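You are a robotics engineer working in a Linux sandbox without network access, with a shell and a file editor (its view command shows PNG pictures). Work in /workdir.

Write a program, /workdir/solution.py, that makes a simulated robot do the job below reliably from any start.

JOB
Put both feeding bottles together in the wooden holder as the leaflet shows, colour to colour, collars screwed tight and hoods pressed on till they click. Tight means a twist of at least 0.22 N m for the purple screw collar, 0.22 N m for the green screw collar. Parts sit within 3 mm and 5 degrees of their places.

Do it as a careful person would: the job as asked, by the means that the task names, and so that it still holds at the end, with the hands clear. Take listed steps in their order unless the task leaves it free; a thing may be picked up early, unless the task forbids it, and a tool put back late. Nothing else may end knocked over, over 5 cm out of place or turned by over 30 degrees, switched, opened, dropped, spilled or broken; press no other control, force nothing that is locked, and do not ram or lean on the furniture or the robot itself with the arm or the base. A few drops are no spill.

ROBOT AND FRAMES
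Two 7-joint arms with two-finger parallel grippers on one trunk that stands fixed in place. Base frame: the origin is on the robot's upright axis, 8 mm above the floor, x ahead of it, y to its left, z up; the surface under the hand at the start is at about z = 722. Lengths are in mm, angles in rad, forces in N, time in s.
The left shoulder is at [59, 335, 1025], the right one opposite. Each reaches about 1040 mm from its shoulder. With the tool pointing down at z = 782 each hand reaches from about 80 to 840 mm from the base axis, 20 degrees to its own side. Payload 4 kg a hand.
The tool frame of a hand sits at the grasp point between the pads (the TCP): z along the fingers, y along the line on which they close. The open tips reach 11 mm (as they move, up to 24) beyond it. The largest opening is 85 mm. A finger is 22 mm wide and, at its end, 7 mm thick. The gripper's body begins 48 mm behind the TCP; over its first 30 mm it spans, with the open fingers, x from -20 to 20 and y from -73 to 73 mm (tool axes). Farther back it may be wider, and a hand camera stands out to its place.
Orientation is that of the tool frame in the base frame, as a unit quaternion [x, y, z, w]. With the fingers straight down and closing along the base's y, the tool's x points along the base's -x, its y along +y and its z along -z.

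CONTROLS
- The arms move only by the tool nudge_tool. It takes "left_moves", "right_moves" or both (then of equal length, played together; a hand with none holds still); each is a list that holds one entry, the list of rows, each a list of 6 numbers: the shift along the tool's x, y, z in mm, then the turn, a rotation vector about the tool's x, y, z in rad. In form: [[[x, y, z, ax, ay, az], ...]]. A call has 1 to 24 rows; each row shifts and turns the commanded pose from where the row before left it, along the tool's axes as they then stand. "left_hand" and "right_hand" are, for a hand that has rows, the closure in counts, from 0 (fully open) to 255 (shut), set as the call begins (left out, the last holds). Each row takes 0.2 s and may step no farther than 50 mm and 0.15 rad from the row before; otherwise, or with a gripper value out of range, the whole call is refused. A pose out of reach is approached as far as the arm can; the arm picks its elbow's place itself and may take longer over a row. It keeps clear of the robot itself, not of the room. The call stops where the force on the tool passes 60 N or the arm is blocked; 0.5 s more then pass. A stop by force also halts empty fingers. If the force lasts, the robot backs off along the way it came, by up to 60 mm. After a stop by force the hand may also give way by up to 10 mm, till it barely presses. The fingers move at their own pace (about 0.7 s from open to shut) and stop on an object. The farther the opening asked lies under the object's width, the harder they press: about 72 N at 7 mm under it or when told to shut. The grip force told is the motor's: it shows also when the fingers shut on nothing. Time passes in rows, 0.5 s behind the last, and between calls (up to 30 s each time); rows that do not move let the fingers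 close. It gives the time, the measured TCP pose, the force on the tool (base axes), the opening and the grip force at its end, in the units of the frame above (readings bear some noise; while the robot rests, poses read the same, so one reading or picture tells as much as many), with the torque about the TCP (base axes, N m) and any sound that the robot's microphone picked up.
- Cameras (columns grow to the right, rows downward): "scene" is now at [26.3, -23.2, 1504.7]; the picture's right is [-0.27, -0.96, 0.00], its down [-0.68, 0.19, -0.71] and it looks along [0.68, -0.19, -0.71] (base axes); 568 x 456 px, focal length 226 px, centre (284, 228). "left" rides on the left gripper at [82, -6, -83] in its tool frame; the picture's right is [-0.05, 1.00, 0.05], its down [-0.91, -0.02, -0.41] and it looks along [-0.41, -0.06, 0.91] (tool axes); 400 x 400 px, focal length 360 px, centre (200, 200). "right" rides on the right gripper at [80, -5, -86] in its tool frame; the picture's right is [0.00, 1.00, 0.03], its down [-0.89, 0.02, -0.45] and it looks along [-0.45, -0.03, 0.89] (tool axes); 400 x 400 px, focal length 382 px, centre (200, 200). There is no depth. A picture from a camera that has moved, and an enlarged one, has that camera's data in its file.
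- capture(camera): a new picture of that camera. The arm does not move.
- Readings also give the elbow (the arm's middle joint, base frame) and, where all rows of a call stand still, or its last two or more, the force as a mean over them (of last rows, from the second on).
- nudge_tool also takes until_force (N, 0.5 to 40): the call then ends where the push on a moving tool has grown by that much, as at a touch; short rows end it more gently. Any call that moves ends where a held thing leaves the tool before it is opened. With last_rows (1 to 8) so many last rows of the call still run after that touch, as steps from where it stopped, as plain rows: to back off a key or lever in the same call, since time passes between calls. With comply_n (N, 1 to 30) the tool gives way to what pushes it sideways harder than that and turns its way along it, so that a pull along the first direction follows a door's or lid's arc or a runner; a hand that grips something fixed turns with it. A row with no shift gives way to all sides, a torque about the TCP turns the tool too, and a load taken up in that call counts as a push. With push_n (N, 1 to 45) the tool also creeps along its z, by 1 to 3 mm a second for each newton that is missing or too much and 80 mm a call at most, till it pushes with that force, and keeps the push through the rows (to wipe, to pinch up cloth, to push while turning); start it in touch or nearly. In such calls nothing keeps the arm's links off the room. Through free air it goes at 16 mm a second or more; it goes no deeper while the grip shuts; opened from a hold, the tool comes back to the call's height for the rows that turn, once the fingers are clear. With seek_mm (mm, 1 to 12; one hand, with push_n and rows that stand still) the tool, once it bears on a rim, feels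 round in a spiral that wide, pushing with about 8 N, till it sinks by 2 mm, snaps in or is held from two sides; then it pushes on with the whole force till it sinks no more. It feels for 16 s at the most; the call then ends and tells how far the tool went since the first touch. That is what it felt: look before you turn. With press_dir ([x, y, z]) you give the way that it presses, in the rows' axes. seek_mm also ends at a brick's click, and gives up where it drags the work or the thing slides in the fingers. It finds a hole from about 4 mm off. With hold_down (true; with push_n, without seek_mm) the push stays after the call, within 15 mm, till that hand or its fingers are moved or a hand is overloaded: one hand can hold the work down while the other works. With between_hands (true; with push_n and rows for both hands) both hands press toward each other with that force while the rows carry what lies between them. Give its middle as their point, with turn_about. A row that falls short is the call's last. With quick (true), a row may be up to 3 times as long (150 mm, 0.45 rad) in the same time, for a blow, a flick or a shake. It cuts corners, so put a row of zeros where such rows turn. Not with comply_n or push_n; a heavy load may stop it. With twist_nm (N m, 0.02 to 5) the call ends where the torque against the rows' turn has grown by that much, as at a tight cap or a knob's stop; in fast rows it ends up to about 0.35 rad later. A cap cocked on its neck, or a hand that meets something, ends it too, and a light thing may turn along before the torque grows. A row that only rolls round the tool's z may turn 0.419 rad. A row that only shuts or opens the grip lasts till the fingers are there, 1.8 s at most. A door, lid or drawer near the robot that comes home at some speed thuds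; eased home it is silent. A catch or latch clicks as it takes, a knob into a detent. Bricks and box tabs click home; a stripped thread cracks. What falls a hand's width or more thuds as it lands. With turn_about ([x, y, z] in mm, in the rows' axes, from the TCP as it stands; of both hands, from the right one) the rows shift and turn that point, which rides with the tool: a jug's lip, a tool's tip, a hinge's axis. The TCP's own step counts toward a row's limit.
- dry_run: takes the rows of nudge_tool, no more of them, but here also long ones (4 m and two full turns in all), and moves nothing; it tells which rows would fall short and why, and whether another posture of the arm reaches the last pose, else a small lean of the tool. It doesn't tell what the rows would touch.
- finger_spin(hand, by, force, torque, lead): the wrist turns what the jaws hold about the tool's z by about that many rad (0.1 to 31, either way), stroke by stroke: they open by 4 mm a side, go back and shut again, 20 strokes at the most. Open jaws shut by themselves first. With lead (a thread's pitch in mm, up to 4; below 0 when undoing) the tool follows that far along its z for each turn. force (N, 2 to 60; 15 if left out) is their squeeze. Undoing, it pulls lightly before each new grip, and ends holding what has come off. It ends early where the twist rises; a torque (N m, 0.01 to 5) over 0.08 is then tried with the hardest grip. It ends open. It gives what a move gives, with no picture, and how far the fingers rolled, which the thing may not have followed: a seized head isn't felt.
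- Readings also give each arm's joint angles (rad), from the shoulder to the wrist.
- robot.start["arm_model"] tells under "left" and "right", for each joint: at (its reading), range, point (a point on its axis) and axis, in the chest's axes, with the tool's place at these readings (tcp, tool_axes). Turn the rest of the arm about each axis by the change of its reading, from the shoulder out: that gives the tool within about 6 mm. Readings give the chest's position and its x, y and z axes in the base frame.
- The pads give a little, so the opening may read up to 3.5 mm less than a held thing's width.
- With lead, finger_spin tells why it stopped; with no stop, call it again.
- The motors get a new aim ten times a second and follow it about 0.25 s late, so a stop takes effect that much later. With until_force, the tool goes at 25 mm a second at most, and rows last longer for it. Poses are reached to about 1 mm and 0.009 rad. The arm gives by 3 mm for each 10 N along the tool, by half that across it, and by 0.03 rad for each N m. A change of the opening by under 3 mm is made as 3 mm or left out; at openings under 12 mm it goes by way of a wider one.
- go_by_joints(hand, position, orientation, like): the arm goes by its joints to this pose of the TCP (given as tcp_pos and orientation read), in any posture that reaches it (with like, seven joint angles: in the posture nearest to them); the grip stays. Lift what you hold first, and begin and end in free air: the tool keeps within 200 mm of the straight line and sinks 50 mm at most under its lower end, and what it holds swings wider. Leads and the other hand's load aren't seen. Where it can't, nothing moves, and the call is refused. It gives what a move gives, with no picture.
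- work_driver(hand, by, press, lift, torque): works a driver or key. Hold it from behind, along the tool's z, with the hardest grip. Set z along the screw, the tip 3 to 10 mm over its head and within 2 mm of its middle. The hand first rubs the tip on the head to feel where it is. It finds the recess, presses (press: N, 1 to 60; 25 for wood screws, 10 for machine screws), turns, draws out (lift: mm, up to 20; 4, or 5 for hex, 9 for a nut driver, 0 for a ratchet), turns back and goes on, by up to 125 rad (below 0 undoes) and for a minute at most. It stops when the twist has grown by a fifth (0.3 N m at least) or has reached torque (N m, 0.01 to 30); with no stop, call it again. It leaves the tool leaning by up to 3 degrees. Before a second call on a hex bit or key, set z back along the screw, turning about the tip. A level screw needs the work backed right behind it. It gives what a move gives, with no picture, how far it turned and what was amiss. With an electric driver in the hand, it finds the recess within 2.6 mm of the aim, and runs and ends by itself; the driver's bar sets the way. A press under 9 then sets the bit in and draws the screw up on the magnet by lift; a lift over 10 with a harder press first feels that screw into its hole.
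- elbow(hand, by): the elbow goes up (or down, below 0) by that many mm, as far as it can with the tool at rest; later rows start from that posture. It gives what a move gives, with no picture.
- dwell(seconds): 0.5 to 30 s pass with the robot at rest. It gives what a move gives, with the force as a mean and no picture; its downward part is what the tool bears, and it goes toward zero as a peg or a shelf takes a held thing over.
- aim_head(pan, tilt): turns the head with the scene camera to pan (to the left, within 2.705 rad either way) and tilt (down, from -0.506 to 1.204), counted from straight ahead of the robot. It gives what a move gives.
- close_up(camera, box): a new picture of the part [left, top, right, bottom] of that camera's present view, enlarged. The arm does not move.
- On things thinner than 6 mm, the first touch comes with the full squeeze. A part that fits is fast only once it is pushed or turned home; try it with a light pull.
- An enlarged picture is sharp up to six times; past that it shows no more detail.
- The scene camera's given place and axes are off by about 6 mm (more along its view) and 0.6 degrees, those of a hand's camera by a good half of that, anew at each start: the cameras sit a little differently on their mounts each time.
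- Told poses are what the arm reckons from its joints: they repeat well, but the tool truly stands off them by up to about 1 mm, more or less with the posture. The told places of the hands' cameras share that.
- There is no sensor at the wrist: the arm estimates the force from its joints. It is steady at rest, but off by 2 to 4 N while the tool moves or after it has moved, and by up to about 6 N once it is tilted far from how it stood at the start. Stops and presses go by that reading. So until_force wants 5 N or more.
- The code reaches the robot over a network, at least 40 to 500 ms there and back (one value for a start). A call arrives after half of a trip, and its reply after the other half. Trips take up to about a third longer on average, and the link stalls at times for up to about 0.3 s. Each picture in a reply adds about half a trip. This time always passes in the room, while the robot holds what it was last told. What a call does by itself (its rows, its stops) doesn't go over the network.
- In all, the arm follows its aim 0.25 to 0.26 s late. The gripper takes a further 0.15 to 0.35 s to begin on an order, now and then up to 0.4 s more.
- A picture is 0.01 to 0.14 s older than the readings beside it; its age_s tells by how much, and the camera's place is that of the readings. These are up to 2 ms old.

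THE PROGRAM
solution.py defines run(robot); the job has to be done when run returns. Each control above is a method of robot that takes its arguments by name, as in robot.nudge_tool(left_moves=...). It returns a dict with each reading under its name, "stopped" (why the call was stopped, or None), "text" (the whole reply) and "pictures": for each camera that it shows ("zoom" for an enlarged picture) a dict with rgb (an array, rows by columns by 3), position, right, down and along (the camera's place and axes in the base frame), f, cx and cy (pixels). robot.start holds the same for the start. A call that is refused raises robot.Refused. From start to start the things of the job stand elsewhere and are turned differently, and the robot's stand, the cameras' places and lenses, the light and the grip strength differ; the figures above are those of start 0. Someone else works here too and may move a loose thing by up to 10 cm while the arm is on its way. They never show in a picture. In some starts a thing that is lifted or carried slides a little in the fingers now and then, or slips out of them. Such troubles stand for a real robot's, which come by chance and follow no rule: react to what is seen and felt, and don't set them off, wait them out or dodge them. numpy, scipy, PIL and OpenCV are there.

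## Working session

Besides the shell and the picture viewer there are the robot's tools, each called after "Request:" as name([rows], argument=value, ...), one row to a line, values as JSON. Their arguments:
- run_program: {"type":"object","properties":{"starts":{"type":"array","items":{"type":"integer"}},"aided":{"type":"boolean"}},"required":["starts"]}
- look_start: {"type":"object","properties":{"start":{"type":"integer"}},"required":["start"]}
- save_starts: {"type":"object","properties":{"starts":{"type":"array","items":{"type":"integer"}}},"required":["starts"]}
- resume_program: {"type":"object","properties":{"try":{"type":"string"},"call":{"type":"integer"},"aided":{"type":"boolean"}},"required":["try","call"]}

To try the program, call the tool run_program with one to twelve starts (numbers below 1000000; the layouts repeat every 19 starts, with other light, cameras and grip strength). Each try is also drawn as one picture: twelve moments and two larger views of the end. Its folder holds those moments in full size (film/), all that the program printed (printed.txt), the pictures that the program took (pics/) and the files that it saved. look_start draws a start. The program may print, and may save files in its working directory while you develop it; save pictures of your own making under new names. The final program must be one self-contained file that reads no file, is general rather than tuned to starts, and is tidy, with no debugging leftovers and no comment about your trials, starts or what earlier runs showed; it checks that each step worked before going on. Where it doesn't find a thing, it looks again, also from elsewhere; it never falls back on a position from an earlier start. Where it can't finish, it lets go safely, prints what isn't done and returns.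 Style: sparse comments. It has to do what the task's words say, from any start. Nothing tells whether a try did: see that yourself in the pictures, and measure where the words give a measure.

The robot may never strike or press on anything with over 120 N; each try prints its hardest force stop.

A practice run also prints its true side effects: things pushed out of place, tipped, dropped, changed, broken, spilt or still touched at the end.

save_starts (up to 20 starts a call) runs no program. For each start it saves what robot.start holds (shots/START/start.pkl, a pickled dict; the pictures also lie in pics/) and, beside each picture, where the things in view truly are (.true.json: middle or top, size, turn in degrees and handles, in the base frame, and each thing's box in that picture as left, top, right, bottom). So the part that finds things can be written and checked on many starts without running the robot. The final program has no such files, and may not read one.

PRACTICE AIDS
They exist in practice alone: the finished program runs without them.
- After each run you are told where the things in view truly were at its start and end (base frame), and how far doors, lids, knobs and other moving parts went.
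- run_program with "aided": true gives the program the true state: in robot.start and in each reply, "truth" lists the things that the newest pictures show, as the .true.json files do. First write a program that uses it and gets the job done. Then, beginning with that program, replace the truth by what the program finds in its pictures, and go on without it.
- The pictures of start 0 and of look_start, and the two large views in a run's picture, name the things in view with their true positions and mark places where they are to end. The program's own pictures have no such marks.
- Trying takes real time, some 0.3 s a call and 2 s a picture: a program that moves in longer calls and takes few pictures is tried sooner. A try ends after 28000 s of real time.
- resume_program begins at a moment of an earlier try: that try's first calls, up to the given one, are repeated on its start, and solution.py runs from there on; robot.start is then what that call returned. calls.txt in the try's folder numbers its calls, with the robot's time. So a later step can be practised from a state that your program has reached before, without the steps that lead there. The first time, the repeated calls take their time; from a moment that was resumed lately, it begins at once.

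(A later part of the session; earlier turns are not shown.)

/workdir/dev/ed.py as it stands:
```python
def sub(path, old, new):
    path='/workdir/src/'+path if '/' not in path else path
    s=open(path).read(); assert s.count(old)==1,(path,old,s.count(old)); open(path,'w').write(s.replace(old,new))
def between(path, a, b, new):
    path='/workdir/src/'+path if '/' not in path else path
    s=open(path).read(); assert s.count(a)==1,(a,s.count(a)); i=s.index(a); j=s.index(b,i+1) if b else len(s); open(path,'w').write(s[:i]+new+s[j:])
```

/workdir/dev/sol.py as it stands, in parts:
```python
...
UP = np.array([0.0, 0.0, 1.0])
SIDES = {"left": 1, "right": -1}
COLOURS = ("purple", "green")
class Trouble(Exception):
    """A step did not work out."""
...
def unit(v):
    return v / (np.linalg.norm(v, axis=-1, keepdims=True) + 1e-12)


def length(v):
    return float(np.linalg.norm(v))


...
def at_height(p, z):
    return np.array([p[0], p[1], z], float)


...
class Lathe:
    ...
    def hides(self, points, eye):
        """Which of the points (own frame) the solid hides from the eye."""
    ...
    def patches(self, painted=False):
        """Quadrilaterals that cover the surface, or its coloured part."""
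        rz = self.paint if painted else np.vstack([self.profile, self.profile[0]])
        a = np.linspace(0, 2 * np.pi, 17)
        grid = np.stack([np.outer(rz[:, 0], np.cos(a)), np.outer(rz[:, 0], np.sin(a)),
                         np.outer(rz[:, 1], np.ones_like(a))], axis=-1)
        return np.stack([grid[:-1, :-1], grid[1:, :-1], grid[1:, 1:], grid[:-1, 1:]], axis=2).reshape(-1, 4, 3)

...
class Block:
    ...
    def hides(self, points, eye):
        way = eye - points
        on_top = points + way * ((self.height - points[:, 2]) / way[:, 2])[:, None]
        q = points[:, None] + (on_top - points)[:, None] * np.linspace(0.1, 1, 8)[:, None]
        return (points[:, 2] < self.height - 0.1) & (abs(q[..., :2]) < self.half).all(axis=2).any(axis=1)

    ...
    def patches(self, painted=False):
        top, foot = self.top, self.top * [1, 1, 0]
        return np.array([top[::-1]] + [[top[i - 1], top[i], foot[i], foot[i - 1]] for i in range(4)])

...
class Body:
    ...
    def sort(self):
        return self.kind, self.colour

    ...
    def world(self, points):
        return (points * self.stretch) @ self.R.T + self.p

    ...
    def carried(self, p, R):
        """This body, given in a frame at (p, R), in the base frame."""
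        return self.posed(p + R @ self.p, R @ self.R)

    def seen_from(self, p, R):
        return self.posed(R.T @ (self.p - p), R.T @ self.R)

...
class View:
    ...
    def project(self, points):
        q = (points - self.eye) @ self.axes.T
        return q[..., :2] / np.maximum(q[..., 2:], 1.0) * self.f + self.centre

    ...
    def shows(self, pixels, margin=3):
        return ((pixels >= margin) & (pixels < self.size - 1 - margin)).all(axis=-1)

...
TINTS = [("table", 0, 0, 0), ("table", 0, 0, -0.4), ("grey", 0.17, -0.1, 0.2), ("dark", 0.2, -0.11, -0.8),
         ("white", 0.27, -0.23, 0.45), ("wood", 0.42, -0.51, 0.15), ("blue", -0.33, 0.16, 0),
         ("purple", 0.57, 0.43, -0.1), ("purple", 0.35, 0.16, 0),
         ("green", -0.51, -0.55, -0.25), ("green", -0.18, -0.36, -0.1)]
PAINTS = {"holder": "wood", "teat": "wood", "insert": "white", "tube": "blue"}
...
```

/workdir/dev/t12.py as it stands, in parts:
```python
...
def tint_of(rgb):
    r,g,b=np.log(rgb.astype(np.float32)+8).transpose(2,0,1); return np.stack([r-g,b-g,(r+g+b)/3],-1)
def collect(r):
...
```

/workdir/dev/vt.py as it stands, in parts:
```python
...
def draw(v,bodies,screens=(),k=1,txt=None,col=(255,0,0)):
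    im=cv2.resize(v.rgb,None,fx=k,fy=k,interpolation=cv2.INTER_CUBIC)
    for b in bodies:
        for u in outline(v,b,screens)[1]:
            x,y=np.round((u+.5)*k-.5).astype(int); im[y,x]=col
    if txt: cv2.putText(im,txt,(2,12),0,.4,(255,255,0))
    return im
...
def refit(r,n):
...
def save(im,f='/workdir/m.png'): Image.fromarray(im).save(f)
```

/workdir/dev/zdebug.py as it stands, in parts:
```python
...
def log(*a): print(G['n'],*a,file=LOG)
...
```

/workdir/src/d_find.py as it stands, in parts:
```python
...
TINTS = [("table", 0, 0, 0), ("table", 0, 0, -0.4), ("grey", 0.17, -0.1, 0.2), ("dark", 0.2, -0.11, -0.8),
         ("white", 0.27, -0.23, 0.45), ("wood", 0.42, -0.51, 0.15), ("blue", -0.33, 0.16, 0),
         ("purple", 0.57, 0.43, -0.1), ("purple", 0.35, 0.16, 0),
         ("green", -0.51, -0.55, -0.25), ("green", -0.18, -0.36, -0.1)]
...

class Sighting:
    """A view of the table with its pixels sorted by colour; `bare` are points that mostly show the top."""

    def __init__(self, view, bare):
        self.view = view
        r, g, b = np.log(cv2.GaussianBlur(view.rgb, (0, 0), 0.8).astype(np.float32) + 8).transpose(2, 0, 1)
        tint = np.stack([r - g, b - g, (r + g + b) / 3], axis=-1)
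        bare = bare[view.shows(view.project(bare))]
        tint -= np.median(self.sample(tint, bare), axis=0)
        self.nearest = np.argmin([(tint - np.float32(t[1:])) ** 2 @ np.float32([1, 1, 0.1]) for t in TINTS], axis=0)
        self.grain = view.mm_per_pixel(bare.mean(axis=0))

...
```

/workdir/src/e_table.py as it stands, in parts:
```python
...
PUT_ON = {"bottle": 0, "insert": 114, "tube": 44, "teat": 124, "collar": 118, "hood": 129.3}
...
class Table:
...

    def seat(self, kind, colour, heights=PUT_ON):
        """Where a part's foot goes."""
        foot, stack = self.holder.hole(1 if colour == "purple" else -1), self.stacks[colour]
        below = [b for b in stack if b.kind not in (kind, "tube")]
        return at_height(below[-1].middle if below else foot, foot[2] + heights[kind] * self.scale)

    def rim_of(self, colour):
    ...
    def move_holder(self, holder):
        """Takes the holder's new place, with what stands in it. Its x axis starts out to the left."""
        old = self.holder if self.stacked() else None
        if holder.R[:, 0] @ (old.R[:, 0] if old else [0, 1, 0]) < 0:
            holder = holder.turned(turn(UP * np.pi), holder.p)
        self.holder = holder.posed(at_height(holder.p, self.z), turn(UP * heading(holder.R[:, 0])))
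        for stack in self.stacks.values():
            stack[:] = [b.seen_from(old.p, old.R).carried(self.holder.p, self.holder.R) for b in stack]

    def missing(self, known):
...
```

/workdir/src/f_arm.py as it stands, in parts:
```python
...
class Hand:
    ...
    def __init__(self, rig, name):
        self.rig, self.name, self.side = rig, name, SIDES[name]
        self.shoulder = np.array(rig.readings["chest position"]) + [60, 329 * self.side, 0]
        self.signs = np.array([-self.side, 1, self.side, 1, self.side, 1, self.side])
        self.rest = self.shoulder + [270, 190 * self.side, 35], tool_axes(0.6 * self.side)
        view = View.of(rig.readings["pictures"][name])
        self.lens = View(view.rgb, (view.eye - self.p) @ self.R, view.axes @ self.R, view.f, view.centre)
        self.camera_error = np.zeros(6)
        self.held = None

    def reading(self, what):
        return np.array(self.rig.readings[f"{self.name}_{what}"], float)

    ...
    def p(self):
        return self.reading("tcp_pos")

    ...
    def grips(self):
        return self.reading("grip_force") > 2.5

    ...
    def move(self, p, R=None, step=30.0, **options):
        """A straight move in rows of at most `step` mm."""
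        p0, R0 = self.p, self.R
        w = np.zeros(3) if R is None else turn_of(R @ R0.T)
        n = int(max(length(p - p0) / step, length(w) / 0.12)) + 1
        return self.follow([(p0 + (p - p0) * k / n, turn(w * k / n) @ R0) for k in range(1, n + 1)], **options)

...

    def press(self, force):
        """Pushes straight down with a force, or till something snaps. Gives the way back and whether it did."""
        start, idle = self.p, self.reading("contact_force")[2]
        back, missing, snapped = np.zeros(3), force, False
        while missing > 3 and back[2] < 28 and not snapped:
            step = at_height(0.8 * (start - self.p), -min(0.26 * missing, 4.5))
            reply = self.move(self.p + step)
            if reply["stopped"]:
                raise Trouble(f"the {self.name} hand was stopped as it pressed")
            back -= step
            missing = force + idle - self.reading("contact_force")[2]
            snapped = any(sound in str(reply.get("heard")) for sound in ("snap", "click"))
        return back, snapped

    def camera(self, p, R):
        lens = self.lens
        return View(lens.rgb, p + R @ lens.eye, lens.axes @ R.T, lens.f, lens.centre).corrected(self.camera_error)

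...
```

```bash
cd /workdir && cat dev/zdebug.py dev/build.sh dev/vt.py dev/t12.py dev/lg dev/resume.sh dev/zresume.py; ls runs
```

```text
# ======== development only
import pickle, time, traceback
from PIL import Image
np.set_printoptions(precision=2, suppress=True, linewidth=200)
LOG=open('log.txt','w',buffering=1); G={'n':0,'truth':[],'fits':[],'job':None}
def log(*a): print(G['n'],*a,file=LOG)
def flush_fit():
    F=G['fits']
    if F:
        n,v,g,b,sc,T=max(F,key=lambda f:f[3].score); G['fits']=[]
        im=v.rgb.copy()
        for u in outline(v,b,sc)[1]: im[int(u[1]+.5),int(u[0]+.5)]=(255,0,0)
        cv2.putText(im,'%.2f'%b.score,(2,26),0,.45,(255,255,0)); Image.fromarray(im).save('f%04d_%s.png'%(n,b.kind))
        pickle.dump(((v.eye,v.axes,v.f,v.centre),[(x.kind,x.p,x.scale,x.R,x.colour,x.squash) if isinstance(x,Body) else (x.p,x.R,x.half*2) for x in [F[0][2],b,*sc]]),open('f%04d.pkl'%n,'wb'))
        c=[o for o in T if b.kind in o['name'].split()[-1]]
        e=min(((b.middle-o['centre'],o['tilt']) for o in c),key=lambda t:length(t[0]),default='')
        print(n,'   fit',b.kind,'%.2f'%b.score,'(first %.2f of %d)'%(F[0][3].score,len(F)),'p',b.p,'moved',b.p-F[0][2].p,'lean %.3f'%b.lean,'ERR',e,file=LOG)
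_call=Rig.call
def call(self,control,**k):
    flush_fit(); G['n']+=1
    r=_call(self,control,**k)
    if r.get('truth'): G['truth']=r['truth']
    if r.get('stopped') or r.get('heard') or 'out of reach' in r['text']:
        h=k.get('hand') or ('left' if 'left_moves' in k else 'right')
        log('   >',control,h,(r.get('stopped') or '')[:70],r.get('heard',''),'SHORT'*('out of reach' in r['text']),r.get(h+'_tcp_pos'),r.get(h+'_contact_force'))
    return r
Rig.call=call
_fit=fit
def fit(view,guess,free,screens=(),*a,**k):
    b=_fit(view,guess,free,screens,*a,**k)
    if view.size[0]==400: G['fits'].append((G['n'],view,guess.posed(guess.p),b,[s.posed(s.p) if isinstance(s,Body) else s for s in screens],G['truth']))
    return b
def short(a):
    if isinstance(a,Hand): return a.name
    if isinstance(a,Body): return '%s/%s%s^%.2f'%(a.kind,a.colour or '',a.p.round(1),a.lean)
    if isinstance(a,np.ndarray): return str(a.round(1)) if a.ndim==1 else 'R'
    if isinstance(a,(tuple,list)): return '('+' '.join(map(short,a))+')'
    if isinstance(a,float): return '%.2f'%a
    return str(a)
def trace(cls,name,after=None,before=True):
    f=getattr(cls,name)
    def g(self,*a,**k):
        flush_fit()
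        if before: log('t=%.0f'%G['job'].rig.readings['clock'],name,*map(short,a))
        try: r=f(self,*a,**k)
        except Exception as t:
            flush_fit()
            if not hasattr(t,'seen'): t.seen=1; log('TROUBLE in',name,t if isinstance(t,Trouble) else traceback.format_exc().replace('\n',' | '))
            raise
        flush_fit()
        if after: log('  ',name,'->',after(self,r,*a))
        return r
    setattr(cls,name,g)
def state(job):
    B=lambda x:x and (x.kind,x.p,x.scale,x.R,x.colour,x.squash); t=job.table
    pickle.dump(dict(err=[h.camera_error for h in job.hands],lens=[(h.lens.eye,h.lens.axes,h.lens.f,h.lens.centre) for h in job.hands],head=job.head_error,z=t.z,scale=t.scale,rim=t.rim,holder=B(t.holder),stand=B(t.stand),
        loose=[B(b) for b in t.loose],stacks={c:[B(b) for b in s] for c,s in t.stacks.items()},clutter=np.packbits(t.clutter<0)),open('state%04d.pkl'%G['n'],'wb'))
for n in('pick','put_on','set_down','recover','sweep','review','put_aside'): trace(Job,n)
for n in('add','screw','snap'): trace(Job,n,lambda s,r,*a:state(s))
trace(Job,'calibrate',lambda s,r,*a:(state(s),[h.camera_error*[1,1,1,57,57,57] for h in s.hands],s.head_error*[1,1,1,57,57,57],s.table.z,s.table.scale))
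trace(Job,'read_overview',lambda s,r:' '.join(short(b)+':%.2f'%b.score for b in [s.table.holder,s.table.stand,*s.table.loose] if b),False)
trace(Job,'lower',lambda s,r,h,p,*a:'short %.1f off %s F %s'%(r,(h.p-p)[:2],h.reading('contact_force')),False)
trace(Hand,'press',lambda s,r,f:(r,s.p,s.reading('contact_force')),False); trace(Job,'seated',lambda s,r,*a:r,False)
trace(Job,'turn_home',lambda s,r,*a:r)
trace(Hand,'grip',lambda s,r,w:'%s asked %.1f got %.1f F %.0f'%(s.name,w,s.opening,s.reading('grip_force')),False)
for n in('carry','screwing'): trace(Planner,n,lambda s,r,*a:short(r),False)
_init=Job.__init__
def init(self,robot): G['job']=self; _init(self,robot)
Job.__init__=init
_run=run
def run(robot):
    t0=time.time(); c0=time.process_time()
    try: _run(robot)
    finally: flush_fit(); print('real %.0f cpu %.0f'%(time.time()-t0,time.process_time()-c0))
#!/bin/bash
# no arg: dev/sol.py only; d: debug solution; c: clean solution
cd /workdir; cat src/[a-z]_*.py > dev/sol.py
[ "$1" = d ] && cat dev/sol.py dev/zdebug.py > solution.py
[ "$1" = c ] && cp dev/sol.py solution.py
python3 -m py_compile dev/sol.py
from sol import *
import json,pickle,glob
from PIL import Image
from mont import mont
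np.set_printoptions(precision=2,suppress=True,linewidth=170)
def mk(c,rgb=None):
    A=np.array([c['right'],c['down'],c['along']]); u,_,vt=np.linalg.svd(A)
    return View(c['rgb'] if rgb is None else rgb,np.array(c['position'],float),u@vt,c['f'],[c['cx']-.5,c['cy']-.5])
def load(f):
    f=glob.glob('/workdir/runs/'+f.split('/')[0]+'*/pics/'+f.split('/')[1]+'*.png')[0]
    return mk(json.load(open(f[:-3]+'json')),np.array(Image.open(f).convert('RGB')))
def draw(v,bodies,screens=(),k=1,txt=None,col=(255,0,0)):
    im=cv2.resize(v.rgb,None,fx=k,fy=k,interpolation=cv2.INTER_CUBIC)
    for b in bodies:
        for u in outline(v,b,screens)[1]:
            x,y=np.round((u+.5)*k-.5).astype(int); im[y,x]=col
    if txt: cv2.putText(im,txt,(2,12),0,.4,(255,255,0))
    return im
def resid(v,b,screens=(),reach=1.2):
    "per profile feature: signed radial residual etc"
    P,px,n=outline(v,b,screens); f=v.mm_per_pixel(b.middle); o,c=nearest_edges(v,px,n,reach/f); return b.local(P),px+n*o[:,None],n,c
def section(v,b,k=10,pad=3):
    "resample the picture on the plane through the axis"
    side=unit(np.cross(b.axis,v.eye-b.p)); R=b.shape.radius+pad; H=b.shape.height+pad
    r,z=np.meshgrid(np.arange(-R,R,1/k),np.arange(H,-pad,-1/k))
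    uv=v.project(b.p+b.scale*(r[...,None]*side+z[...,None]*b.axis)).astype(np.float32)
    im=cv2.remap(v.rgb,uv,None,cv2.INTER_CUBIC)
    for sg in(1,-1):
        pts=np.c_[(sg*b.shape.outer[:,0]+R)*k,(H-b.shape.outer[:,1])*k]
        if sg>0: cv2.polylines(im,[np.round(pts).astype(np.int32)],False,(255,0,0))
    for zz in range(0,int(H),5): im[int((H-zz)*k),:6 if zz%10 else 14]=(255,255,0)
    return im
def data(n,r='019'): return pickle.load(open(glob.glob('/workdir/runs/%s_start%d/data.pkl'%(r,n))[0],'rb'))
def calib(views,g):
    obs=[]
    for v in views:
        b=fit(v,g,freedom((8,8,8),(.01,.01,0)),search=12); ray=b.p-v.eye
        b=max([fit(v,b.posed(b.p+k*(b.middle-v.eye),np.eye(3)),freedom((8,8,8),(.005,.005,0)),reach=.6) for k in(-.03,-.015,0,.015,.03)],key=lambda b:b.score)
        obs.append((v.eye,v.axes,b.middle))
    def res(x):
        r=[x[:3]/2.5,x[3:6]/.005,[(x[9]-1)/.05]]
        for eye,A,m in obs:
            d=A@(eye+A.T@x[:3]+A.T@turn(x[3:6])@A@(m-eye)*x[9]-x[6:9]); ray=unit(A@(m-eye)); dd=d@ray
            r+=[(d-dd*ray)/.25,[dd/.7]]
        return np.concatenate(r)
    x=least_squares(res,np.r_[np.zeros(6),g.middle,1],x_scale=[1,1,1,.003,.003,.003,1,1,1,.003],loss='soft_l1').x
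    b=Body(g.kind,x[6:9]-UP*g.shape.height/2*g.scale*x[9],g.scale*x[9])
    return x,b
def fixv(v,x): return View(v.rgb,v.eye+v.axes.T@x[:3],turn(x[3:6]).T@v.axes,v.f,v.centre)
def kind_of(o): return [k for k in('holder','stand','hood','insert','tube','teat','collar','bottle','leaflet','vase','case') if k in o['name']][0]
def body_of(o,s):
    k=kind_of(o); return Body(k,[*o['centre'][:2],o['foot_top_z'][0]],s,turn(UP*np.radians(o['yaw'])) if k in('holder','stand') else None,([c for c in COLOURS if c in o['name']]+[None])[0])
def groups(kind): return [(n,Body(*b),[View(*v) for v in V]) for n,b,V in pickle.load(open('/workdir/dev/groups.pkl','rb')) if b[0]==kind]
def mosaic(D,F=800):
    sc=mk(D['scene']['pictures']['scene']); k=F/sc.f; M=cv2.resize(sc.rgb,None,fx=k,fy=k); c=(sc.centre+.5)*k-.5
    for t in D['tiles']:
        v=mk(t['pictures']['zoom']); a=F/v.f
        H=np.array([[a,0,c[0]-a*v.centre[0]],[0,a,c[1]-a*v.centre[1]]])
        cv2.warpAffine(v.rgb,H,M.shape[1::-1],M,cv2.INTER_LINEAR,cv2.BORDER_TRANSPARENT)
    return View(M,sc.eye,sc.axes,F,c)
def rundir(r): return glob.glob('/workdir/runs/%s*'%r)[0] if '_' not in r else '/workdir/runs/'+r
def refit(r,n):
    "view, first guess, best body, screens of a logged fit"
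    d=rundir(r); (eye,axes,f,c),L=pickle.load(open(d+'/f%04d.pkl'%n,'rb'))
    ov=np.array(Image.open(glob.glob(d+'/f%04d_*.png'%n)[0]))[...,:3].astype(int); best=None
    for j in glob.glob(d+'/pics/*.json'):
        if 'true' in j: continue
        J=json.load(open(j))
        if abs(J['f']-f)<.2 and abs(J['cx']-.5-c[0])<.2 and abs(J['cy']-.5-c[1])<.2:
            im=np.array(Image.open(j[:-4]+'png').convert('RGB')); e=abs(im-ov).mean()
            if best is None or e<best[0]: best=e,im
    B=[Body(*x) if isinstance(x[0],str) else Fingers(*x) for x in L]
    return View(best[1],eye,axes,f,c),B[0],B[1],B[2:]
def overviews(r):
    "the mosaics of a run"
    out=[]
    for j in sorted(glob.glob(rundir(r)+'/pics/*.json'),key=lambda s:int(s.split('/')[-1].split('_')[0])):
        if 'true' in j or '/000_' in j: continue
        J=json.load(open(j))
        if J['position'][2]<1400: continue
        J['rgb']=np.array(Image.open(j[:-4]+'png').convert('RGB'))
        if 'scene' in j: out.append({'scene':{'pictures':{'scene':J}},'tiles':[]})
        else: out[-1]['tiles'].append({'pictures':{'zoom':J}})
    out=[mosaic(D) for D in out if D['tiles']]
    return [v.cropped(v.project(np.array([720,-60,730.])),np.array([720,330])) for v in out]
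def table_of(r,n):
    S=pickle.load(open(rundir(r)+'/state%04d.pkl'%n,'rb')); t=Table(); B=lambda x:x and Body(*x)
    t.z=S['z']; t.scale=S['scale']; t.rim=S['rim']; t.holder=B(S['holder']); t.stand=B(S['stand'])
    t.loose=[B(b) for b in S['loose']]; t.stacks={c:[B(b) for b in s] for c,s in S['stacks'].items()}
    f=np.unpackbits(S['clutter'])[:CELLS[...,0].size].reshape(CELLS.shape[:3])>0; t.clutter=ndimage.distance_transform_edt(~f)*CELL-CELL/2
    return t,S
def save(im,f='/workdir/m.png'): Image.fromarray(im).save(f)
from vt import *
import re,os
def tint_of(rgb):
    r,g,b=np.log(rgb.astype(np.float32)+8).transpose(2,0,1); return np.stack([r-g,b-g,(r+g+b)/3],-1)
def collect(r):
    f=rundir(r)+'/fits.pkl'
    if os.path.exists(f): return pickle.load(open(f,'rb'))
    out=[]; hand=None
    for l in open(rundir(r)+'/log.txt'):
        m=re.search(r'(calibrate|pick|put_on|screwing ->|turn_home) \(*(left|right)',l)
        if m: hand=m[2]; ph=m[1]
        if 'review' in l or ' snap ' in l: hand=None
        if ' fit ' in l and hand and 'array' in l:
            e=np.array([float(x) for x in re.search(r'array\(\[(.*?)\]',l)[1].split(',')]); n=int(l.split()[0])
            try: out.append((n,hand,ph,e,*refit(r,n)))
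            except TypeError: pass
    pickle.dump(out,open(f,'wb')); return out
if __name__=='__main__':
  for r in ('021_start0','025_start1','026_start2','026_start3','026_start4','026_start5'):
    F=collect(r); ref={h:np.median([np.median(tint_of(f[4].rgb).reshape(-1,3),0) for f in F if f[1]==h and f[2]=='calibrate'],0) for h in SIDES}
    R={}
    for n,h,ph,e,v,g,b,sc in F:
        if ph=='calibrate' or b.score<.3 or length(e)>4: continue
        m=v.mask(b,True)
        if b.kind in('tube','holder'):
            if b.kind=='holder': continue
            m=np.zeros_like(m,np.uint8); cv2.fillConvexPoly(m,cv2.convexHull(v.project(b.surface[b.local(b.surface)[:,2]>95]).astype(np.int32)),1); m=m>0
        if m.any(): R.setdefault(b.kind+(b.colour or ' ')[0],[]).append(np.median(tint_of(v.rgb)[m],0)-ref[h])
    print(r,' '.join('%s %.2f..%.2f/%.2f..%.2f'%(k,*np.percentile(np.array(x)[:,0],[0,100]),*np.percentile(np.array(x)[:,1],[0,100])) for k,x in sorted(R.items())))
#!/bin/bash
# lg RUN FROM TO [grep]
awk -v a=${2:-0} -v b=${3:-99999} '$1>=a && $1<=b' /workdir/runs/$1*/log.txt | grep -v "grip ->.*F 0$\|-> None" | grep -E "${4:-.}" | sed 's/array//g; s/np.float64//g; s/  */ /g; s/\[ /[/g; s/ (first [^)]*)//; s/stopped in row \([0-9]*\) ([a-z]* hand): the force on the tool changed by[a-z ]*/touch \1 /' | cut -c1-${W:-170}
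#!/bin/bash
cd /workdir; dev/build.sh d; printf "RESUME='/workdir/runs/%s/state%04d.pkl'\n" $1 $2 >> solution.py; cat dev/zresume.py >> solution.py; [ -n "$3" ] && cat $3 >> solution.py; true
S=pickle.load(open(RESUME,'rb'))
def init(self,robot):
    import types
    G['job']=self; G['n']=int(RESUME[-8:-4]); st=dict(pickle.load(open('/workdir/shots/0/start.pkl','rb')))
    _init(self,types.SimpleNamespace(start=st)); self.rig.robot=robot; self.rig.call('dwell',seconds=.5)
    B=lambda x:x and Body(*x); t=self.table
    for h,e,l in zip(self.hands,S['err'],S['lens']): h.camera_error=e; h.lens=View(h.lens.rgb,*l)
    self.head_error=S['head']; t.z=S['z']; t.scale=S['scale']; t.rim=S['rim']; t.holder=B(S['holder']); t.stand=B(S['stand'])
    t.loose=[B(b) for b in S['loose']]; t.stacks={c:[B(b) for b in s] for c,s in S['stacks'].items()}
    f=np.unpackbits(S['clutter'])[:CELLS[...,0].size].reshape(CELLS.shape[:3])>0; t.clutter=ndimage.distance_transform_edt(~f)*CELL-CELL/2
    self.marks=[0,0]; self.fast=[b for c,s in t.stacks.items() for b in s[4:] if b.p[2]<t.seat(b.kind,c,HOME)[2]+2]
Job.__init__=init
Job.begin=lambda s:None
001_start0
003_start0
004_start0
005_start0
006_start0
007_start0
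008_start0
009_start0
010_start0
011_start0
012_start0
013_start0
014_start0
014_start3
014_start5
015_start0
015_start3
016_start0
017_start0
018_start0
019_start19
019_start20
019_start21
019_start22
019_start23
019_start24
019_start25
019_start26
020_start22
020_start24
021_start0
022_start0
023_start0
024_start0
025_start1
025_start2
025_start4
026_start2
026_start3
026_start4
026_start5
027_start0
```

```bash
cd /workdir && grep ' fit ' runs/026_start2/log.txt | sed -n 20,23p; grep -c . runs/026_start2/log.txt; ls runs/*/fits.pkl; nproc
```

```text
79    fit bottle 0.62 (first 0.62 of 4) p [ 694.52 -259.23  740.5 ] moved [-0.68  1.38 -2.51] lean 0.014 ERR (array([ 0.03,  0.16, -2.51]), 0)
82    fit insert 0.69 (first 0.69 of 3) p [509.52 -37.97 733.61] moved [ 0.37 -0.47 -0.07] lean 0.000 ERR (array([-0.47,  0.03, -0.04]), 0)
87    fit insert 0.86 (first 0.86 of 1) p [509.48 -38.18 733.61] moved [-0.05 -0.21 -0.02] lean 0.001 ERR (array([-0.52, -0.17, -0.05]), 0)
94    fit bottle 0.50 (first 0.50 of 1) p [ 706.36 -353.97  743.42] moved [-0.79  1.09  0.41] lean 0.002 ERR (array([-0.5 ,  0.07,  0.41]), 0)
179
runs/021_start0/fits.pkl
runs/025_start1/fits.pkl
runs/026_start2/fits.pkl
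runs/026_start3/fits.pkl
runs/026_start4/fits.pkl
runs/026_start5/fits.pkl
2
```

```bash
cd /workdir && ls -la runs/*/fits.pkl; ls runs/026_start2/pics | wc -l; cd dev; python3 - <<'E'
from t12 import *
for r in ('021_start0','025_start1','026_start2','026_start3','026_start4','026_start5'):
    F=collect(r); print(r,len(F),Counter((f[1],f[2]) for f in F))
E
```

```text
-rw-r--r-- 1 agent agent 30477467 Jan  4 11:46 runs/021_start0/fits.pkl
-rw-r--r-- 1 agent agent 26120594 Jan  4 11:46 runs/025_start1/fits.pkl
-rw-r--r-- 1 agent agent 15959651 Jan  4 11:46 runs/026_start2/fits.pkl
-rw-r--r-- 1 agent agent 46459644 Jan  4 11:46 runs/026_start3/fits.pkl
-rw-r--r-- 1 agent agent 43059043 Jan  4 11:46 runs/026_start4/fits.pkl
-rw-r--r-- 1 agent agent 25646706 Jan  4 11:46 runs/026_start5/fits.pkl
174
021_start0 62 Counter({('right', 'put_on'): 29, ('right', 'pick'): 23, ('left', 'calibrate'): 5, ('right', 'calibrate'): 5})
025_start1 53 Counter({('right', 'put_on'): 21, ('right', 'pick'): 14, ('left', 'calibrate'): 5, ('right', 'calibrate'): 5, ('left', 'pick'): 5, ('left', 'put_on'): 3})
026_start2 32 Counter({('right', 'pick'): 11, ('right', 'put_on'): 9, ('left', 'calibrate'): 5, ('right', 'calibrate'): 5, ('left', 'pick'): 2})
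026_start3 95 Counter({('right', 'put_on'): 24, ('right', 'pick'): 22, ('left', 'pick'): 14, ('left', 'put_on'): 14, ('right', 'screwing ->'): 6, ('right', 'turn_home'): 6, ('left', 'calibrate'): 5, ('right', 'calibrate'): 4})
026_start4 88 Counter({('right', 'put_on'): 28, ('left', 'put_on'): 19, ('left', 'pick'): 16, ('right', 'pick'): 13, ('left', 'calibrate'): 5, ('right', 'calibrate'): 5, ('right', 'screwing ->'): 1, ('right', 'turn_home'): 1})
026_start5 52 Counter({('right', 'pick'): 19, ('left', 'put_on'): 9, ('right', 'put_on'): 9, ('left', 'pick'): 6, ('left', 'calibrate'): 5, ('right', 'calibrate'): 4})
```

```bash
cd /workdir/dev; python3 t12.py
```

```text
021_start0 
025_start1 
026_start2 
026_start3 
026_start4 
026_start5 
```

```bash
cd /workdir/dev; python3 - <<'E'
from t12 import *
F=collect('026_start2')
for n,h,ph,e,v,g,b,sc in F[10:14]: print(n,h,ph,e,b.kind,b.score)
E
```

```text
31 right pick [ 0.1  -0.12 -0.18] bottle 0.0
35 right pick [ 0.31 -0.27 -0.7 ] bottle 0.0
42 right put_on [-0.62 -0.37 -1.41] holder 0.0
43 right put_on [-0.29 -0.29 -0.73] bottle 0.0
```

```bash
cd /workdir/dev; sed -i 's/ or b.score<.3//' t12.py; python3 t12.py
```

```text
021_start0 bottleg -0.24..0.11/-0.44..-0.15 bottlep 0.45..0.53/0.11..0.40 insert  0.29..0.30/-0.25..-0.17 teat  0.40..0.45/-0.67..-0.59 tube  -0.28..-0.21/0.22..0.29
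025_start1 bottleg -0.51..-0.28/-0.44..-0.27 bottlep 0.18..0.33/-0.13..0.11 insert  0.25..0.29/-0.22..-0.15 teat  0.39..0.43/-0.66..-0.56 tube  -0.42..0.01/0.08..0.24
026_start2 bottleg -0.69..-0.55/-0.71..-0.50 bottlep 0.28..0.41/0.14..0.29 insert  0.17..0.18/-0.44..-0.35
026_start3 bottleg -0.66..0.03/-0.74..-0.21 bottlep 0.34..0.44/0.13..0.28 collarg -0.55..-0.19/-0.73..-0.59 collarp 0.40..0.49/0.17..0.31 insert  0.17..0.19/-0.42..-0.32 teat  0.31..0.35/-0.74..-0.69 tube  -0.49..-0.32/0.02..0.10
026_start4 bottleg -0.53..0.07/-0.63..-0.51 bottlep 0.21..0.41/0.18..0.27 collarp 0.43..0.52/0.31..0.46 insert  0.24..0.27/-0.30..-0.21 teat  0.41..0.46/-0.60..-0.54 tube  -0.50..-0.24/0.12..0.18
026_start5 bottleg -0.49..0.11/-0.54..-0.39 bottlep 0.32..0.46/0.11..0.30 insert  0.28..0.32/-0.24..-0.16 teat  0.43..0.48/-0.57..-0.51 tube  -0.43..0.04/0.08..0.20
```

```bash
cd /workdir; for r in 021_start0 025_start1 026_start3 026_start4; do echo == $r; awk '/ add teat/{f=1} / add collar/{f=0} f' runs/$r/log.txt | sed 's/array//g; s/np.float64//g; s/  */ /g; s/\[ /[/g; s/ (first [^)]*)//; s/stopped in row \([0-9]*\) ([a-z]* hand): the force on the tool changed by[a-z ]*/touch \1 /' | grep -E "carry|lower|grip|seated|TROUBLE|fit teat" | cut -c1-135 | head -22; done
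```

```text
== 021_start0
190 carry -> ((0.02 right 0 0.52 0.26) 0.02)
191 grip -> right asked 46.6 got 46.8 F 0
194 fit teat 0.73 p [581.62 -0.71 722.02] moved [-0.22 0.24 -0.34] lean 0.001 ERR (([-0.36, 1.3 , -0.79]), 0)
196 lower -> short -0.6 off [-0.94 -0.4 ] F [-0.3 -0.4 -0.7]
197 fit teat 0.75 p [581.38 -0.69 721.68] moved [-0.24 0.02 -0.35] lean 0.001 ERR (([-0.6 , 1.32, -1.14]), 0)
201 grip -> right asked 20.1 got 21.6 F 12
205 fit teat 0.68 p [676.49 -245.51 928.27] moved [0.19 -0.08 0.59] lean 0.017 ERR (([0.84, 0.63, 0.45]), 0)
212 lower -> short 6.8 off [0.58 0.19] F [0.4 0.6 1.8]
215 TROUBLE in put_on the insert is not where it was
216 grip -> left asked 100.3 got 85.3 F 0
220 fit teat 0.44 p [542.38 -1.37 763.98] moved [1.05 -0.71 1.01] lean 0.026 ERR (([1.41, 1.2 , 1.16]), 1)
225 lower -> short 4.3 off [0.36 0.05] F [-0.9 -0.4 6.3]
226 grip -> right asked 46.6 got 46.0 F 0
235 carry -> ((0.02 right 0 0.52 0.26) 0.02)
236 grip -> right asked 46.6 got 46.0 F 0
238 fit teat 0.02 p [549.15 -8.47 722.37] moved [10.51 -8.54 0.01] lean 0.000 ERR (([-28.85, -67.47, -0.45]), 0)
238 TROUBLE in pick the teat is not where it was seen
239 grip -> right asked 61.0 got 60.8 F 0
241 grip -> left asked 100.3 got 85.3 F 0
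248 carry -> ((0.09 right 0 1.31 0.26) 0.09)
249 grip -> right asked 46.6 got 45.5 F 0
251 fit teat 0.77 p [577.91 60.73 722.1 ] moved [-0.54 0.45 -0.26] lean 0.001 ERR (([-0.1 , 1.74, -0.72]), 0)
== 025_start1
206 carry -> ((0.47 right 0 3.93 0.00) 0.47)
208 grip -> right asked 46.1 got 45.2 F 0
211 fit teat 0.75 p [747.72 -266.33 724.35] moved [-1.11 0.94 0.01] lean 0.001 ERR (([0.74, -0.33, 0.14]), 0)
215 lower -> short 0.0 off [-0.54 0.23] F [-0.6 1. 0.1]
216 fit teat 0.77 p [747.97 -266.5 723.87] moved [0.25 -0.17 -0.49] lean 0.001 ERR (([0.98, -0.52, -0.34]), 0)
220 grip -> right asked 22.1 got 24.2 F 8
226 fit teat 0.80 p [631.74 -268.77 890.57] moved [-0.84 0.54 -1.2 ] lean 0.004 ERR (([-1.22, 0.16, -2.64]), 0)
231 lower -> short -1.0 off [0.17 0.15] F [-0.2 2.1 1.7]
232 grip -> right asked 46.1 got 45.6 F 0
234 fit teat 0.76 p [661.75 -269.15 850.81] moved [0.13 0.27 -0.46] lean 0.004 ERR (([-0.33, -0.11, -0.4 ]), 0)
234 seated -> True
234 carry -> ((0.33 right 0.30 1.05 0.26) 0.01)
235 grip -> right asked 46.1 got 45.6 F 0
239 fit teat 0.87 p [497.9 280.75 723.89] moved [-1.93 -0.97 -0.44] lean 0.001 ERR (([-0.11, -0.24, -0.32]), 0)
243 lower -> short 0.3 off [-0.21 0.35] F [0.5 2.4 0.4]
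244 fit teat 0.80 p [497.84 280.99 723.52] moved [-0.07 0.24 -0.37] lean 0.001 ERR (([-0.17, 0.02, -0.69]), 0)
248 grip -> right asked 22.1 got 24.2 F 8
252 fit teat 0.81 p [620.01 -155.92 926.27] moved [0.09 0.39 -1.12] lean 0.019 ERR (([-0.66, 0.31, -1.94]), 0)
257 lower -> short 0.1 off [-0.33 0.04] F [0.2 1.2 -0.6]
258 grip -> right asked 46.1 got 45.6 F 0
260 fit teat 0.88 p [641.95 -176.6 853.13] moved [-0.19 0.32 1.85] lean 0.086 ERR (([0.24, -0.44, -1.16]), 5)
260 seated -> False
== 026_start3
204 carry -> ((0.02 right 0 6.02 0.26) 0.02)
206 grip -> right asked 49.4 got 48.3 F 0
208 fit teat 0.60 p [646.52 -507.58 728.94] moved [-0.16 0.08 -0.98] lean 0.001 ERR (([-0.44, 0.42, -0.6 ]), 0)
212 lower -> short 0.3 off [0.43 -0.12] F [1.7 -0.4 0.6]
213 fit teat 0.70 p [646.11 -507.49 727.57] moved [-0.42 0.08 -1.37] lean 0.003 ERR (([-0.82, 0.5 , -1.96]), 0)
217 grip -> right asked 25.4 got 28.8 F 0
218 grip -> right asked 49.4 got 48.7 F 0
218 TROUBLE in pick the fingers missed the teat
219 grip -> left asked 50.9 got 50.0 F 0
220 grip -> right asked 63.7 got 63.6 F 0
231 fit teat 0.50 p [541.04 -263.98 872.17] moved [0.3 0.2 -0.26] lean 0.370 ERR (([-146.07, 22.63, 140.97]), 0)
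231 seated -> False
231 carry -> ((0.63 right 0 0.87 0.26) 0.63)
232 grip -> right asked 49.4 got 48.7 F 0
234 fit teat 0.27 p [540.41 -264.59 872.04] moved [-0.63 -0.61 -0.13] lean 0.370 ERR (([-147. , 22.27, 140.84]), 0)
234 TROUBLE in pick the teat is not where it was seen
235 grip -> left asked 65.0 got 65.1 F 0
236 grip -> right asked 63.7 got 63.6 F 0
246 fit teat 0.50 p [540.9 -263.9 871.45] moved [0.16 0.28 -0.98] lean 0.353 ERR (([-146.41, 22.36, 140.4 ]), 0)
246 seated -> False
246 carry -> ((0.68 right 0 0.86 0.26) 0.67)
247 grip -> right asked 49.4 got 48.7 F 0
== 026_start4
187 carry -> ((0.38 left 0.30 0.00 5.76) 0.34)
188 grip -> left asked 46.9 got 46.7 F 0
191 fit teat 0.87 p [714.54 342.2 738.91] moved [-0.04 -2.31 0.49] lean 0.001 ERR (([-0.45, -0.8 , 1.29]), 0)
193 lower -> short -0.7 off [-0.31 -0.1 ] F [0. 1. 0.4]
194 fit teat 0.80 p [714.62 342.25 738.8 ] moved [0.08 0.05 -0.11] lean 0.001 ERR (([-0.35, -0.75, 1.18]), 0)
198 grip -> left asked 22.9 got 23.6 F 6
203 fit teat 0.71 p [705.83 -6.26 910.96] moved [-0.14 -0.32 0.37] lean 0.011 ERR (([-0.96, -0.15, 1.35]), 0)
207 lower -> short 0.5 off [0.09 0.19] F [-0.1 0.5 1.8]
208 grip -> left asked 29.4 got 30.0 F 0
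210 lower -> short 6.6 off [0.29 -0.21] F [0.2 0.6 7.4]
211 grip -> left asked 46.9 got 46.0 F 0
213 fit teat 0.83 p [736.1 -6.03 874.1 ] moved [0.27 -0.33 5.24] lean 0.051 ERR (([-1.03, -0.08, 0.46]), 3)
213 seated -> False
213 TROUBLE in put_on the teat is not in its seat
214 grip -> right asked 50.0 got 49.8 F 0
215 grip -> left asked 61.0 got 60.8 F 0
226 fit teat 0.75 p [735.51 -6.91 872.68] moved [-0.32 -1.22 3.83] lean 0.052 ERR (([-1.66, -0.88, -0.96]), 3)
226 seated -> False
226 carry -> ((0.64 right 0.30 0.52 0.52) 0.79)
227 grip -> right asked 46.9 got 46.7 F 0
229 fit teat 0.82 p [736.05 -6.6 872.63] moved [0.54 0.31 -0.05] lean 0.054 ERR (([-1.15, -0.57, -1.01]), 3)
233 lower -> short -0.7 off [-0.46 0.83] F [1.5 -1.5 -1. ]
```

```bash
cd /workdir/dev; cat > t13.py <<'E'
from t12 import *
def visible(view,body,screens):
    quads=body.world(body.shape.patches(painted=True))
    facing=np.cross(quads[:,3]-quads[:,1],quads[:,2]-quads[:,0])
    mix=np.array([[3,1,1,3],[1,3,3,1]])/8
    pts=(mix@quads).reshape(-1,3)+np.repeat(unit(facing),2,0)*.3
    w=np.repeat(np.maximum(np.sum(facing*unit(view.eye-quads[:,0]),1),0),2)
    keep=(w>0)&view.shows(view.project(pts))
    for s in [body,*screens]: keep&=~s.hides(pts,view.eye)
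    return pts[keep],w[keep]
T=TINTS+[("wood",.4,-.63,.1)]
def share(view,body,screens,ref):
    pts,w=visible(view,body,screens)
    if not len(w): return -1,0,{}
    x,y=(view.project(pts)+.5).astype(int).T
    t=tint_of(cv2.GaussianBlur(view.rgb,(0,0),1.5))[y,x]-ref
    k=np.argmin([(t-np.float32(u[1:]))**2@np.float32([1,1,0]) for u in T],0)
    names=np.array([{'grey':'white','dark':'white'}.get(u[0],u[0]) for u in T])[k]
    return w@(names==PAINTS.get(body.kind,body.colour))/w.sum(),w.sum()/4,{n:round(float(w@(names==n)/w.sum()),2) for n in set(names)}
if __name__=='__main__':
  A={}
  for r in ('021_start0','022_start0','023_start0','024_start0','025_start1','025_start2','025_start4','026_start2','026_start3','026_start4','026_start5'):
    F=collect(r); C=collect('021_start0') if r.endswith('t0') else F
    ref={h:np.median([np.median(tint_of(f[4].rgb).reshape(-1,3),0) for f in C if f[1]==h and f[2]=='calibrate'],0) for h in SIDES}
    for n,h,ph,e,v,g,b,sc in F:
        if ph=='calibrate' or 4<length(e)<12: continue
        s,area,d=share(v,b,sc,ref[h]); A.setdefault((b.kind,length(e)<=4),[]).append((round(float(s),2),r[1:3]+r[-1]+':%d'%n))
  for k,v in sorted(A.items()):
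    v.sort(reverse=not k[1]); print(k,len(v),'med',np.median([x[0] for x in v]),' '.join('%.2f(%s)'%x for x in v[:5]))
E
time python3 t13.py 2>&1 | grep -v Warn
```

```text
  return _methods._mean(a, axis=axis, dtype=dtype,
  ret = ret.dtype.type(ret / rcount)
('bottle', False) 13 med 0.22 0.74(254:354) 0.72(254:270) 0.46(254:316) 0.42(254:268) 0.22(263:977)
('bottle', True) 77 med -1.0 -1.00(210:102) -1.00(210:127) -1.00(210:34) -1.00(210:55) -1.00(210:60)
('collar', True) 56 med 0.99 0.59(263:801) 0.61(220:417) 0.80(220:408) 0.83(220:426) 0.88(263:788)
('holder', True) 15 med 1.0 -1.00(263:887) 0.99(262:42) 1.00(210:45) 1.00(210:74) 1.00(251:66)
('hood', False) 1 med 0.0 0.00(263:771)
('hood', True) 6 med 0.8049999999999999 0.65(220:559) 0.68(220:554) 0.69(220:569) 0.92(220:520) 0.93(220:534)
('insert', False) 12 med 0.645 1.00(210:323) 0.77(264:241) 0.77(210:356) 0.77(210:291) 0.77(210:261)
('insert', True) 76 med 0.94 0.38(262:95) 0.59(263:92) 0.60(263:115) 0.70(262:87) 0.76(262:103)
('teat', False) 30 med 0.0 1.00(264:700) 1.00(264:695) 1.00(264:679) 1.00(264:674) 1.00(264:644)
('teat', True) 69 med 0.96 0.83(265:194) 0.83(265:218) 0.84(264:268) 0.85(210:316) 0.86(210:197)
('tube', True) 49 med 0.85 0.20(265:145) 0.30(251:167) 0.50(265:136) 0.53(264:148) 0.56(263:192)
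real	0m4.615s
user	0m4.087s
sys	0m0.307s
```

```bash
cd /workdir/dev; python3 - <<'E' 2>&1 | grep -v Warn
from t13 import *
def refs(r):
    C=collect(r); return {h:np.median([np.median(tint_of(f[4].rgb).reshape(-1,3),0) for f in C if f[1]==h and f[2]=='calibrate'],0) for h in SIDES}
ims=[]
for r,n in (('026_start2',125),('026_start2',95),('026_start5',236),('026_start4',341),('026_start5',145),('026_start3',771)):
    v,g,b,sc=refit(r,n); print(r,n,b.kind,share(v,b,sc,refs(r)['right'])[1:]); ims.append(cv2.resize(draw(v,[b],sc),(260,260)))
save(np.hstack(ims))
L=[]
for r in ('021_start0','025_start1','026_start2','026_start3','026_start4','026_start5'):
    R=refs(r)
    for n,h,ph,e,v,g,b,sc in collect(r):
        if b.kind=='bottle' and length(e)<4:
            s,a,_=share(v,b,sc,R[h])
            if s>=0: L.append((int(a),round(float(s),2)))
print(sorted(L))
E
```

```text
026_start2 125 insert (np.float64(660.9400031776631), {np.str_('wood'): 0.6, np.str_('table'): 0.03, np.str_('white'): 0.38})
026_start2 95 insert (np.float64(462.9349589913774), {np.str_('wood'): 0.62, np.str_('white'): 0.38})
026_start5 236 teat (np.float64(639.2266695526909), {np.str_('blue'): 0.18, np.str_('table'): 0.05, np.str_('white'): 0.76})
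026_start4 341 teat (np.float64(761.5695149084597), {np.str_('blue'): 0.18, np.str_('table'): 0.03, np.str_('white'): 0.79})
026_start5 145 tube (np.float64(321.6454323631423), {np.str_('blue'): 0.36, np.str_('table'): 0.64})
026_start3 771 hood (np.float64(1501.8193305400312), {np.str_('table'): 1.0})
[(41, 1.0), (61, 1.0), (75, 1.0), (81, 1.0), (86, 1.0), (87, 1.0), (89, 1.0), (102, 1.0), (177, 1.0), (198, 1.0), (203, 1.0), (206, 1.0), (223, 1.0), (226, 1.0), (238, 1.0), (240, 1.0), (240, 1.0), (242, 1.0), (242, 1.0), (243, 1.0), (245, 1.0), (250, 1.0), (275, 1.0), (278, 1.0), (383, 1.0)]
```

View /workdir/m.png

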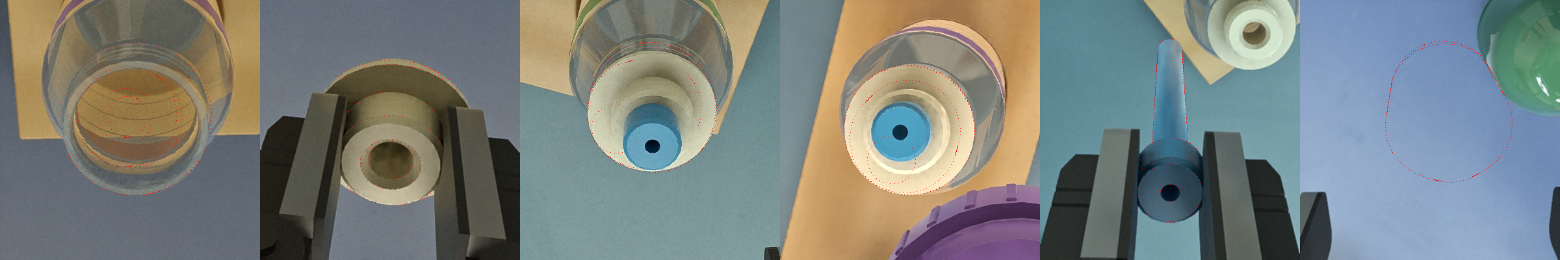

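```bash
cd /workdir/dev; cat ed.py; grep -h "grip ->" ../runs/022_start0/log.txt | tail -6; python3 - <<'E'
from ed import *
# colour
sub('d_find.py','''("wood", 0.42, -0.51, 0.15), ("blue", -0.33, 0.16, 0),
''','''("wood", 0.42, -0.51, 0.15), ("wood", 0.4, -0.63, 0.1), ("blue", -0.33, 0.16, 0),
''')
sub('d_find.py','''class Sighting:
''','''def tints(rgb):
    r, g, b = np.log(cv2.GaussianBlur(rgb, (0, 0), 0.8).astype(np.float32) + 8).transpose(2, 0, 1)
    return np.stack([r - g, b - g, (r + g + b) / 3], axis=-1)


def paint_share(view, tint, body, screens):
    """How much of a body's visible paint has the right hue; `tint` is the picture less the table's tint."""
    quads = body.world(body.shape.patches(painted=True))
    facing = np.cross(quads[:, 3] - quads[:, 1], quads[:, 2] - quads[:, 0]).repeat(2, axis=0) / 4
    points = ([[3, 1, 1, 3], [1, 3, 3, 1]] @ quads).reshape(-1, 3) / 8 + 0.3 * unit(facing)
    areas = np.sum(facing * unit(view.eye - points), axis=1)
    seen = (areas > 0) & view.shows(view.project(points))
    for screen in (body, *screens):
        seen &= ~screen.hides(points, view.eye)
    x, y = (view.project(points[seen]) + 0.5).astype(int).T
    hues = [t for t in TINTS if t[0] not in ("grey", "dark")]
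    nearest = cdist(tint[y, x, :2], [t[1:3] for t in hues]).argmin(axis=1)
    right = np.array([t[0] == PAINTS.get(body.kind, body.colour) for t in hues])[nearest]
    return (areas[seen] @ right + 25) / (areas[seen].sum() + 25)


class Sighting:
''')
sub('d_find.py','''        r, g, b = np.log(cv2.GaussianBlur(view.rgb, (0, 0), 0.8).astype(np.float32) + 8).transpose(2, 0, 1)
        tint = np.stack([r - g, b - g, (r + g + b) / 3], axis=-1)
        bare = bare[view.shows(view.project(bare))]
''','''        tint, bare = tints(view.rgb), bare[view.shows(view.project(bare))]
''')
# table
sub('e_table.py','''        for stack in self.stacks.values():
            stack[:] = [b.seen_from(old.p, old.R).carried(self.holder.p, self.holder.R) for b in stack]
''','''        for colour in COLOURS:
            self.move_stack(colour, self.hole(colour))

    def move_stack(self, colour, place):
        for body in self.stacks[colour]:
            body.p = at_height(place, body.p[2])
''')
sub('e_table.py','''    def seat(self, kind, colour, heights=PUT_ON):
        """Where a part's foot goes."""
        foot, stack = self.holder.hole(1 if colour == "purple" else -1), self.stacks[colour]
        below = [b for b in stack if b.kind not in (kind, "tube")]
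        return at_height(below[-1].middle if below else foot, foot[2] + heights[kind] * self.scale)
''','''    def hole(self, colour):
        return self.holder.hole(1 if colour == "purple" else -1)

    def seat(self, kind, colour, heights=PUT_ON):
        """Where a part's foot goes."""
        hole, stack = self.hole(colour), self.stacks[colour]
        return at_height(stack[0].p if stack else hole, hole[2] + heights[kind] * self.scale)
''')
# arm
sub('f_arm.py','self.camera_error = np.zeros(6)','self.camera_error, self.table_tint = np.zeros(6), np.zeros(3)')
sub('f_arm.py','"grip_force") > 2.5','"grip_force") > 1.2')
between('f_arm.py','    def press(self','    def camera(self','''    def press(self, force):
        """Pushes straight down with a force, or till something snaps. Gives the way back and whether it did."""
        idle = self.reading("contact_force")[2]
        depth, push, stiffness, snapped = 0.0, 0.0, 2.6, False
        while push < force - 3 and depth < force + 12 and not snapped:
            step = (force - push) / stiffness
            reply = self.move(self.p - UP * step, step=4)
            if reply["stopped"]:
                raise Trouble(f"the {self.name} hand was stopped as it pressed")
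            gain = self.reading("contact_force")[2] - idle - push
            depth, push, stiffness = depth + step, push + gain, np.clip(gain / step, 1.6, 5)
            snapped = any(sound in str(reply.get("heard")) for sound in ("snap", "click"))
        return UP * depth, snapped

''')
E
sed -n '/def press/,/def camera/p' ../src/f_arm.py | tail -5
```

```text
def sub(path, old, new):
    path='/workdir/src/'+path if '/' not in path else path
    s=open(path).read(); assert s.count(old)==1,(path,old,s.count(old)); open(path,'w').write(s.replace(old,new))
def between(path, a, b, new):
    path='/workdir/src/'+path if '/' not in path else path
    s=open(path).read(); assert s.count(a)==1,(a,s.count(a)); i=s.index(a); j=s.index(b,i+1) if b else len(s); open(path,'w').write(s[:i]+new+s[j:])
518    grip -> right asked 66.3 got 66.0 F 0
529    grip -> right asked 42.3 got 43.9 F 11
547    grip -> right asked 66.3 got 66.3 F 0
550    grip -> right asked 66.3 got 66.3 F 0
563    grip -> right asked 42.3 got 44.7 F 18
587    grip -> right asked 66.3 got 66.3 F 0
            depth, push, stiffness = depth + step, push + gain, np.clip(gain / step, 1.6, 5)
            snapped = any(sound in str(reply.get("heard")) for sound in ("snap", "click"))
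        return UP * depth, snapped

    def camera(self, p, R):
```

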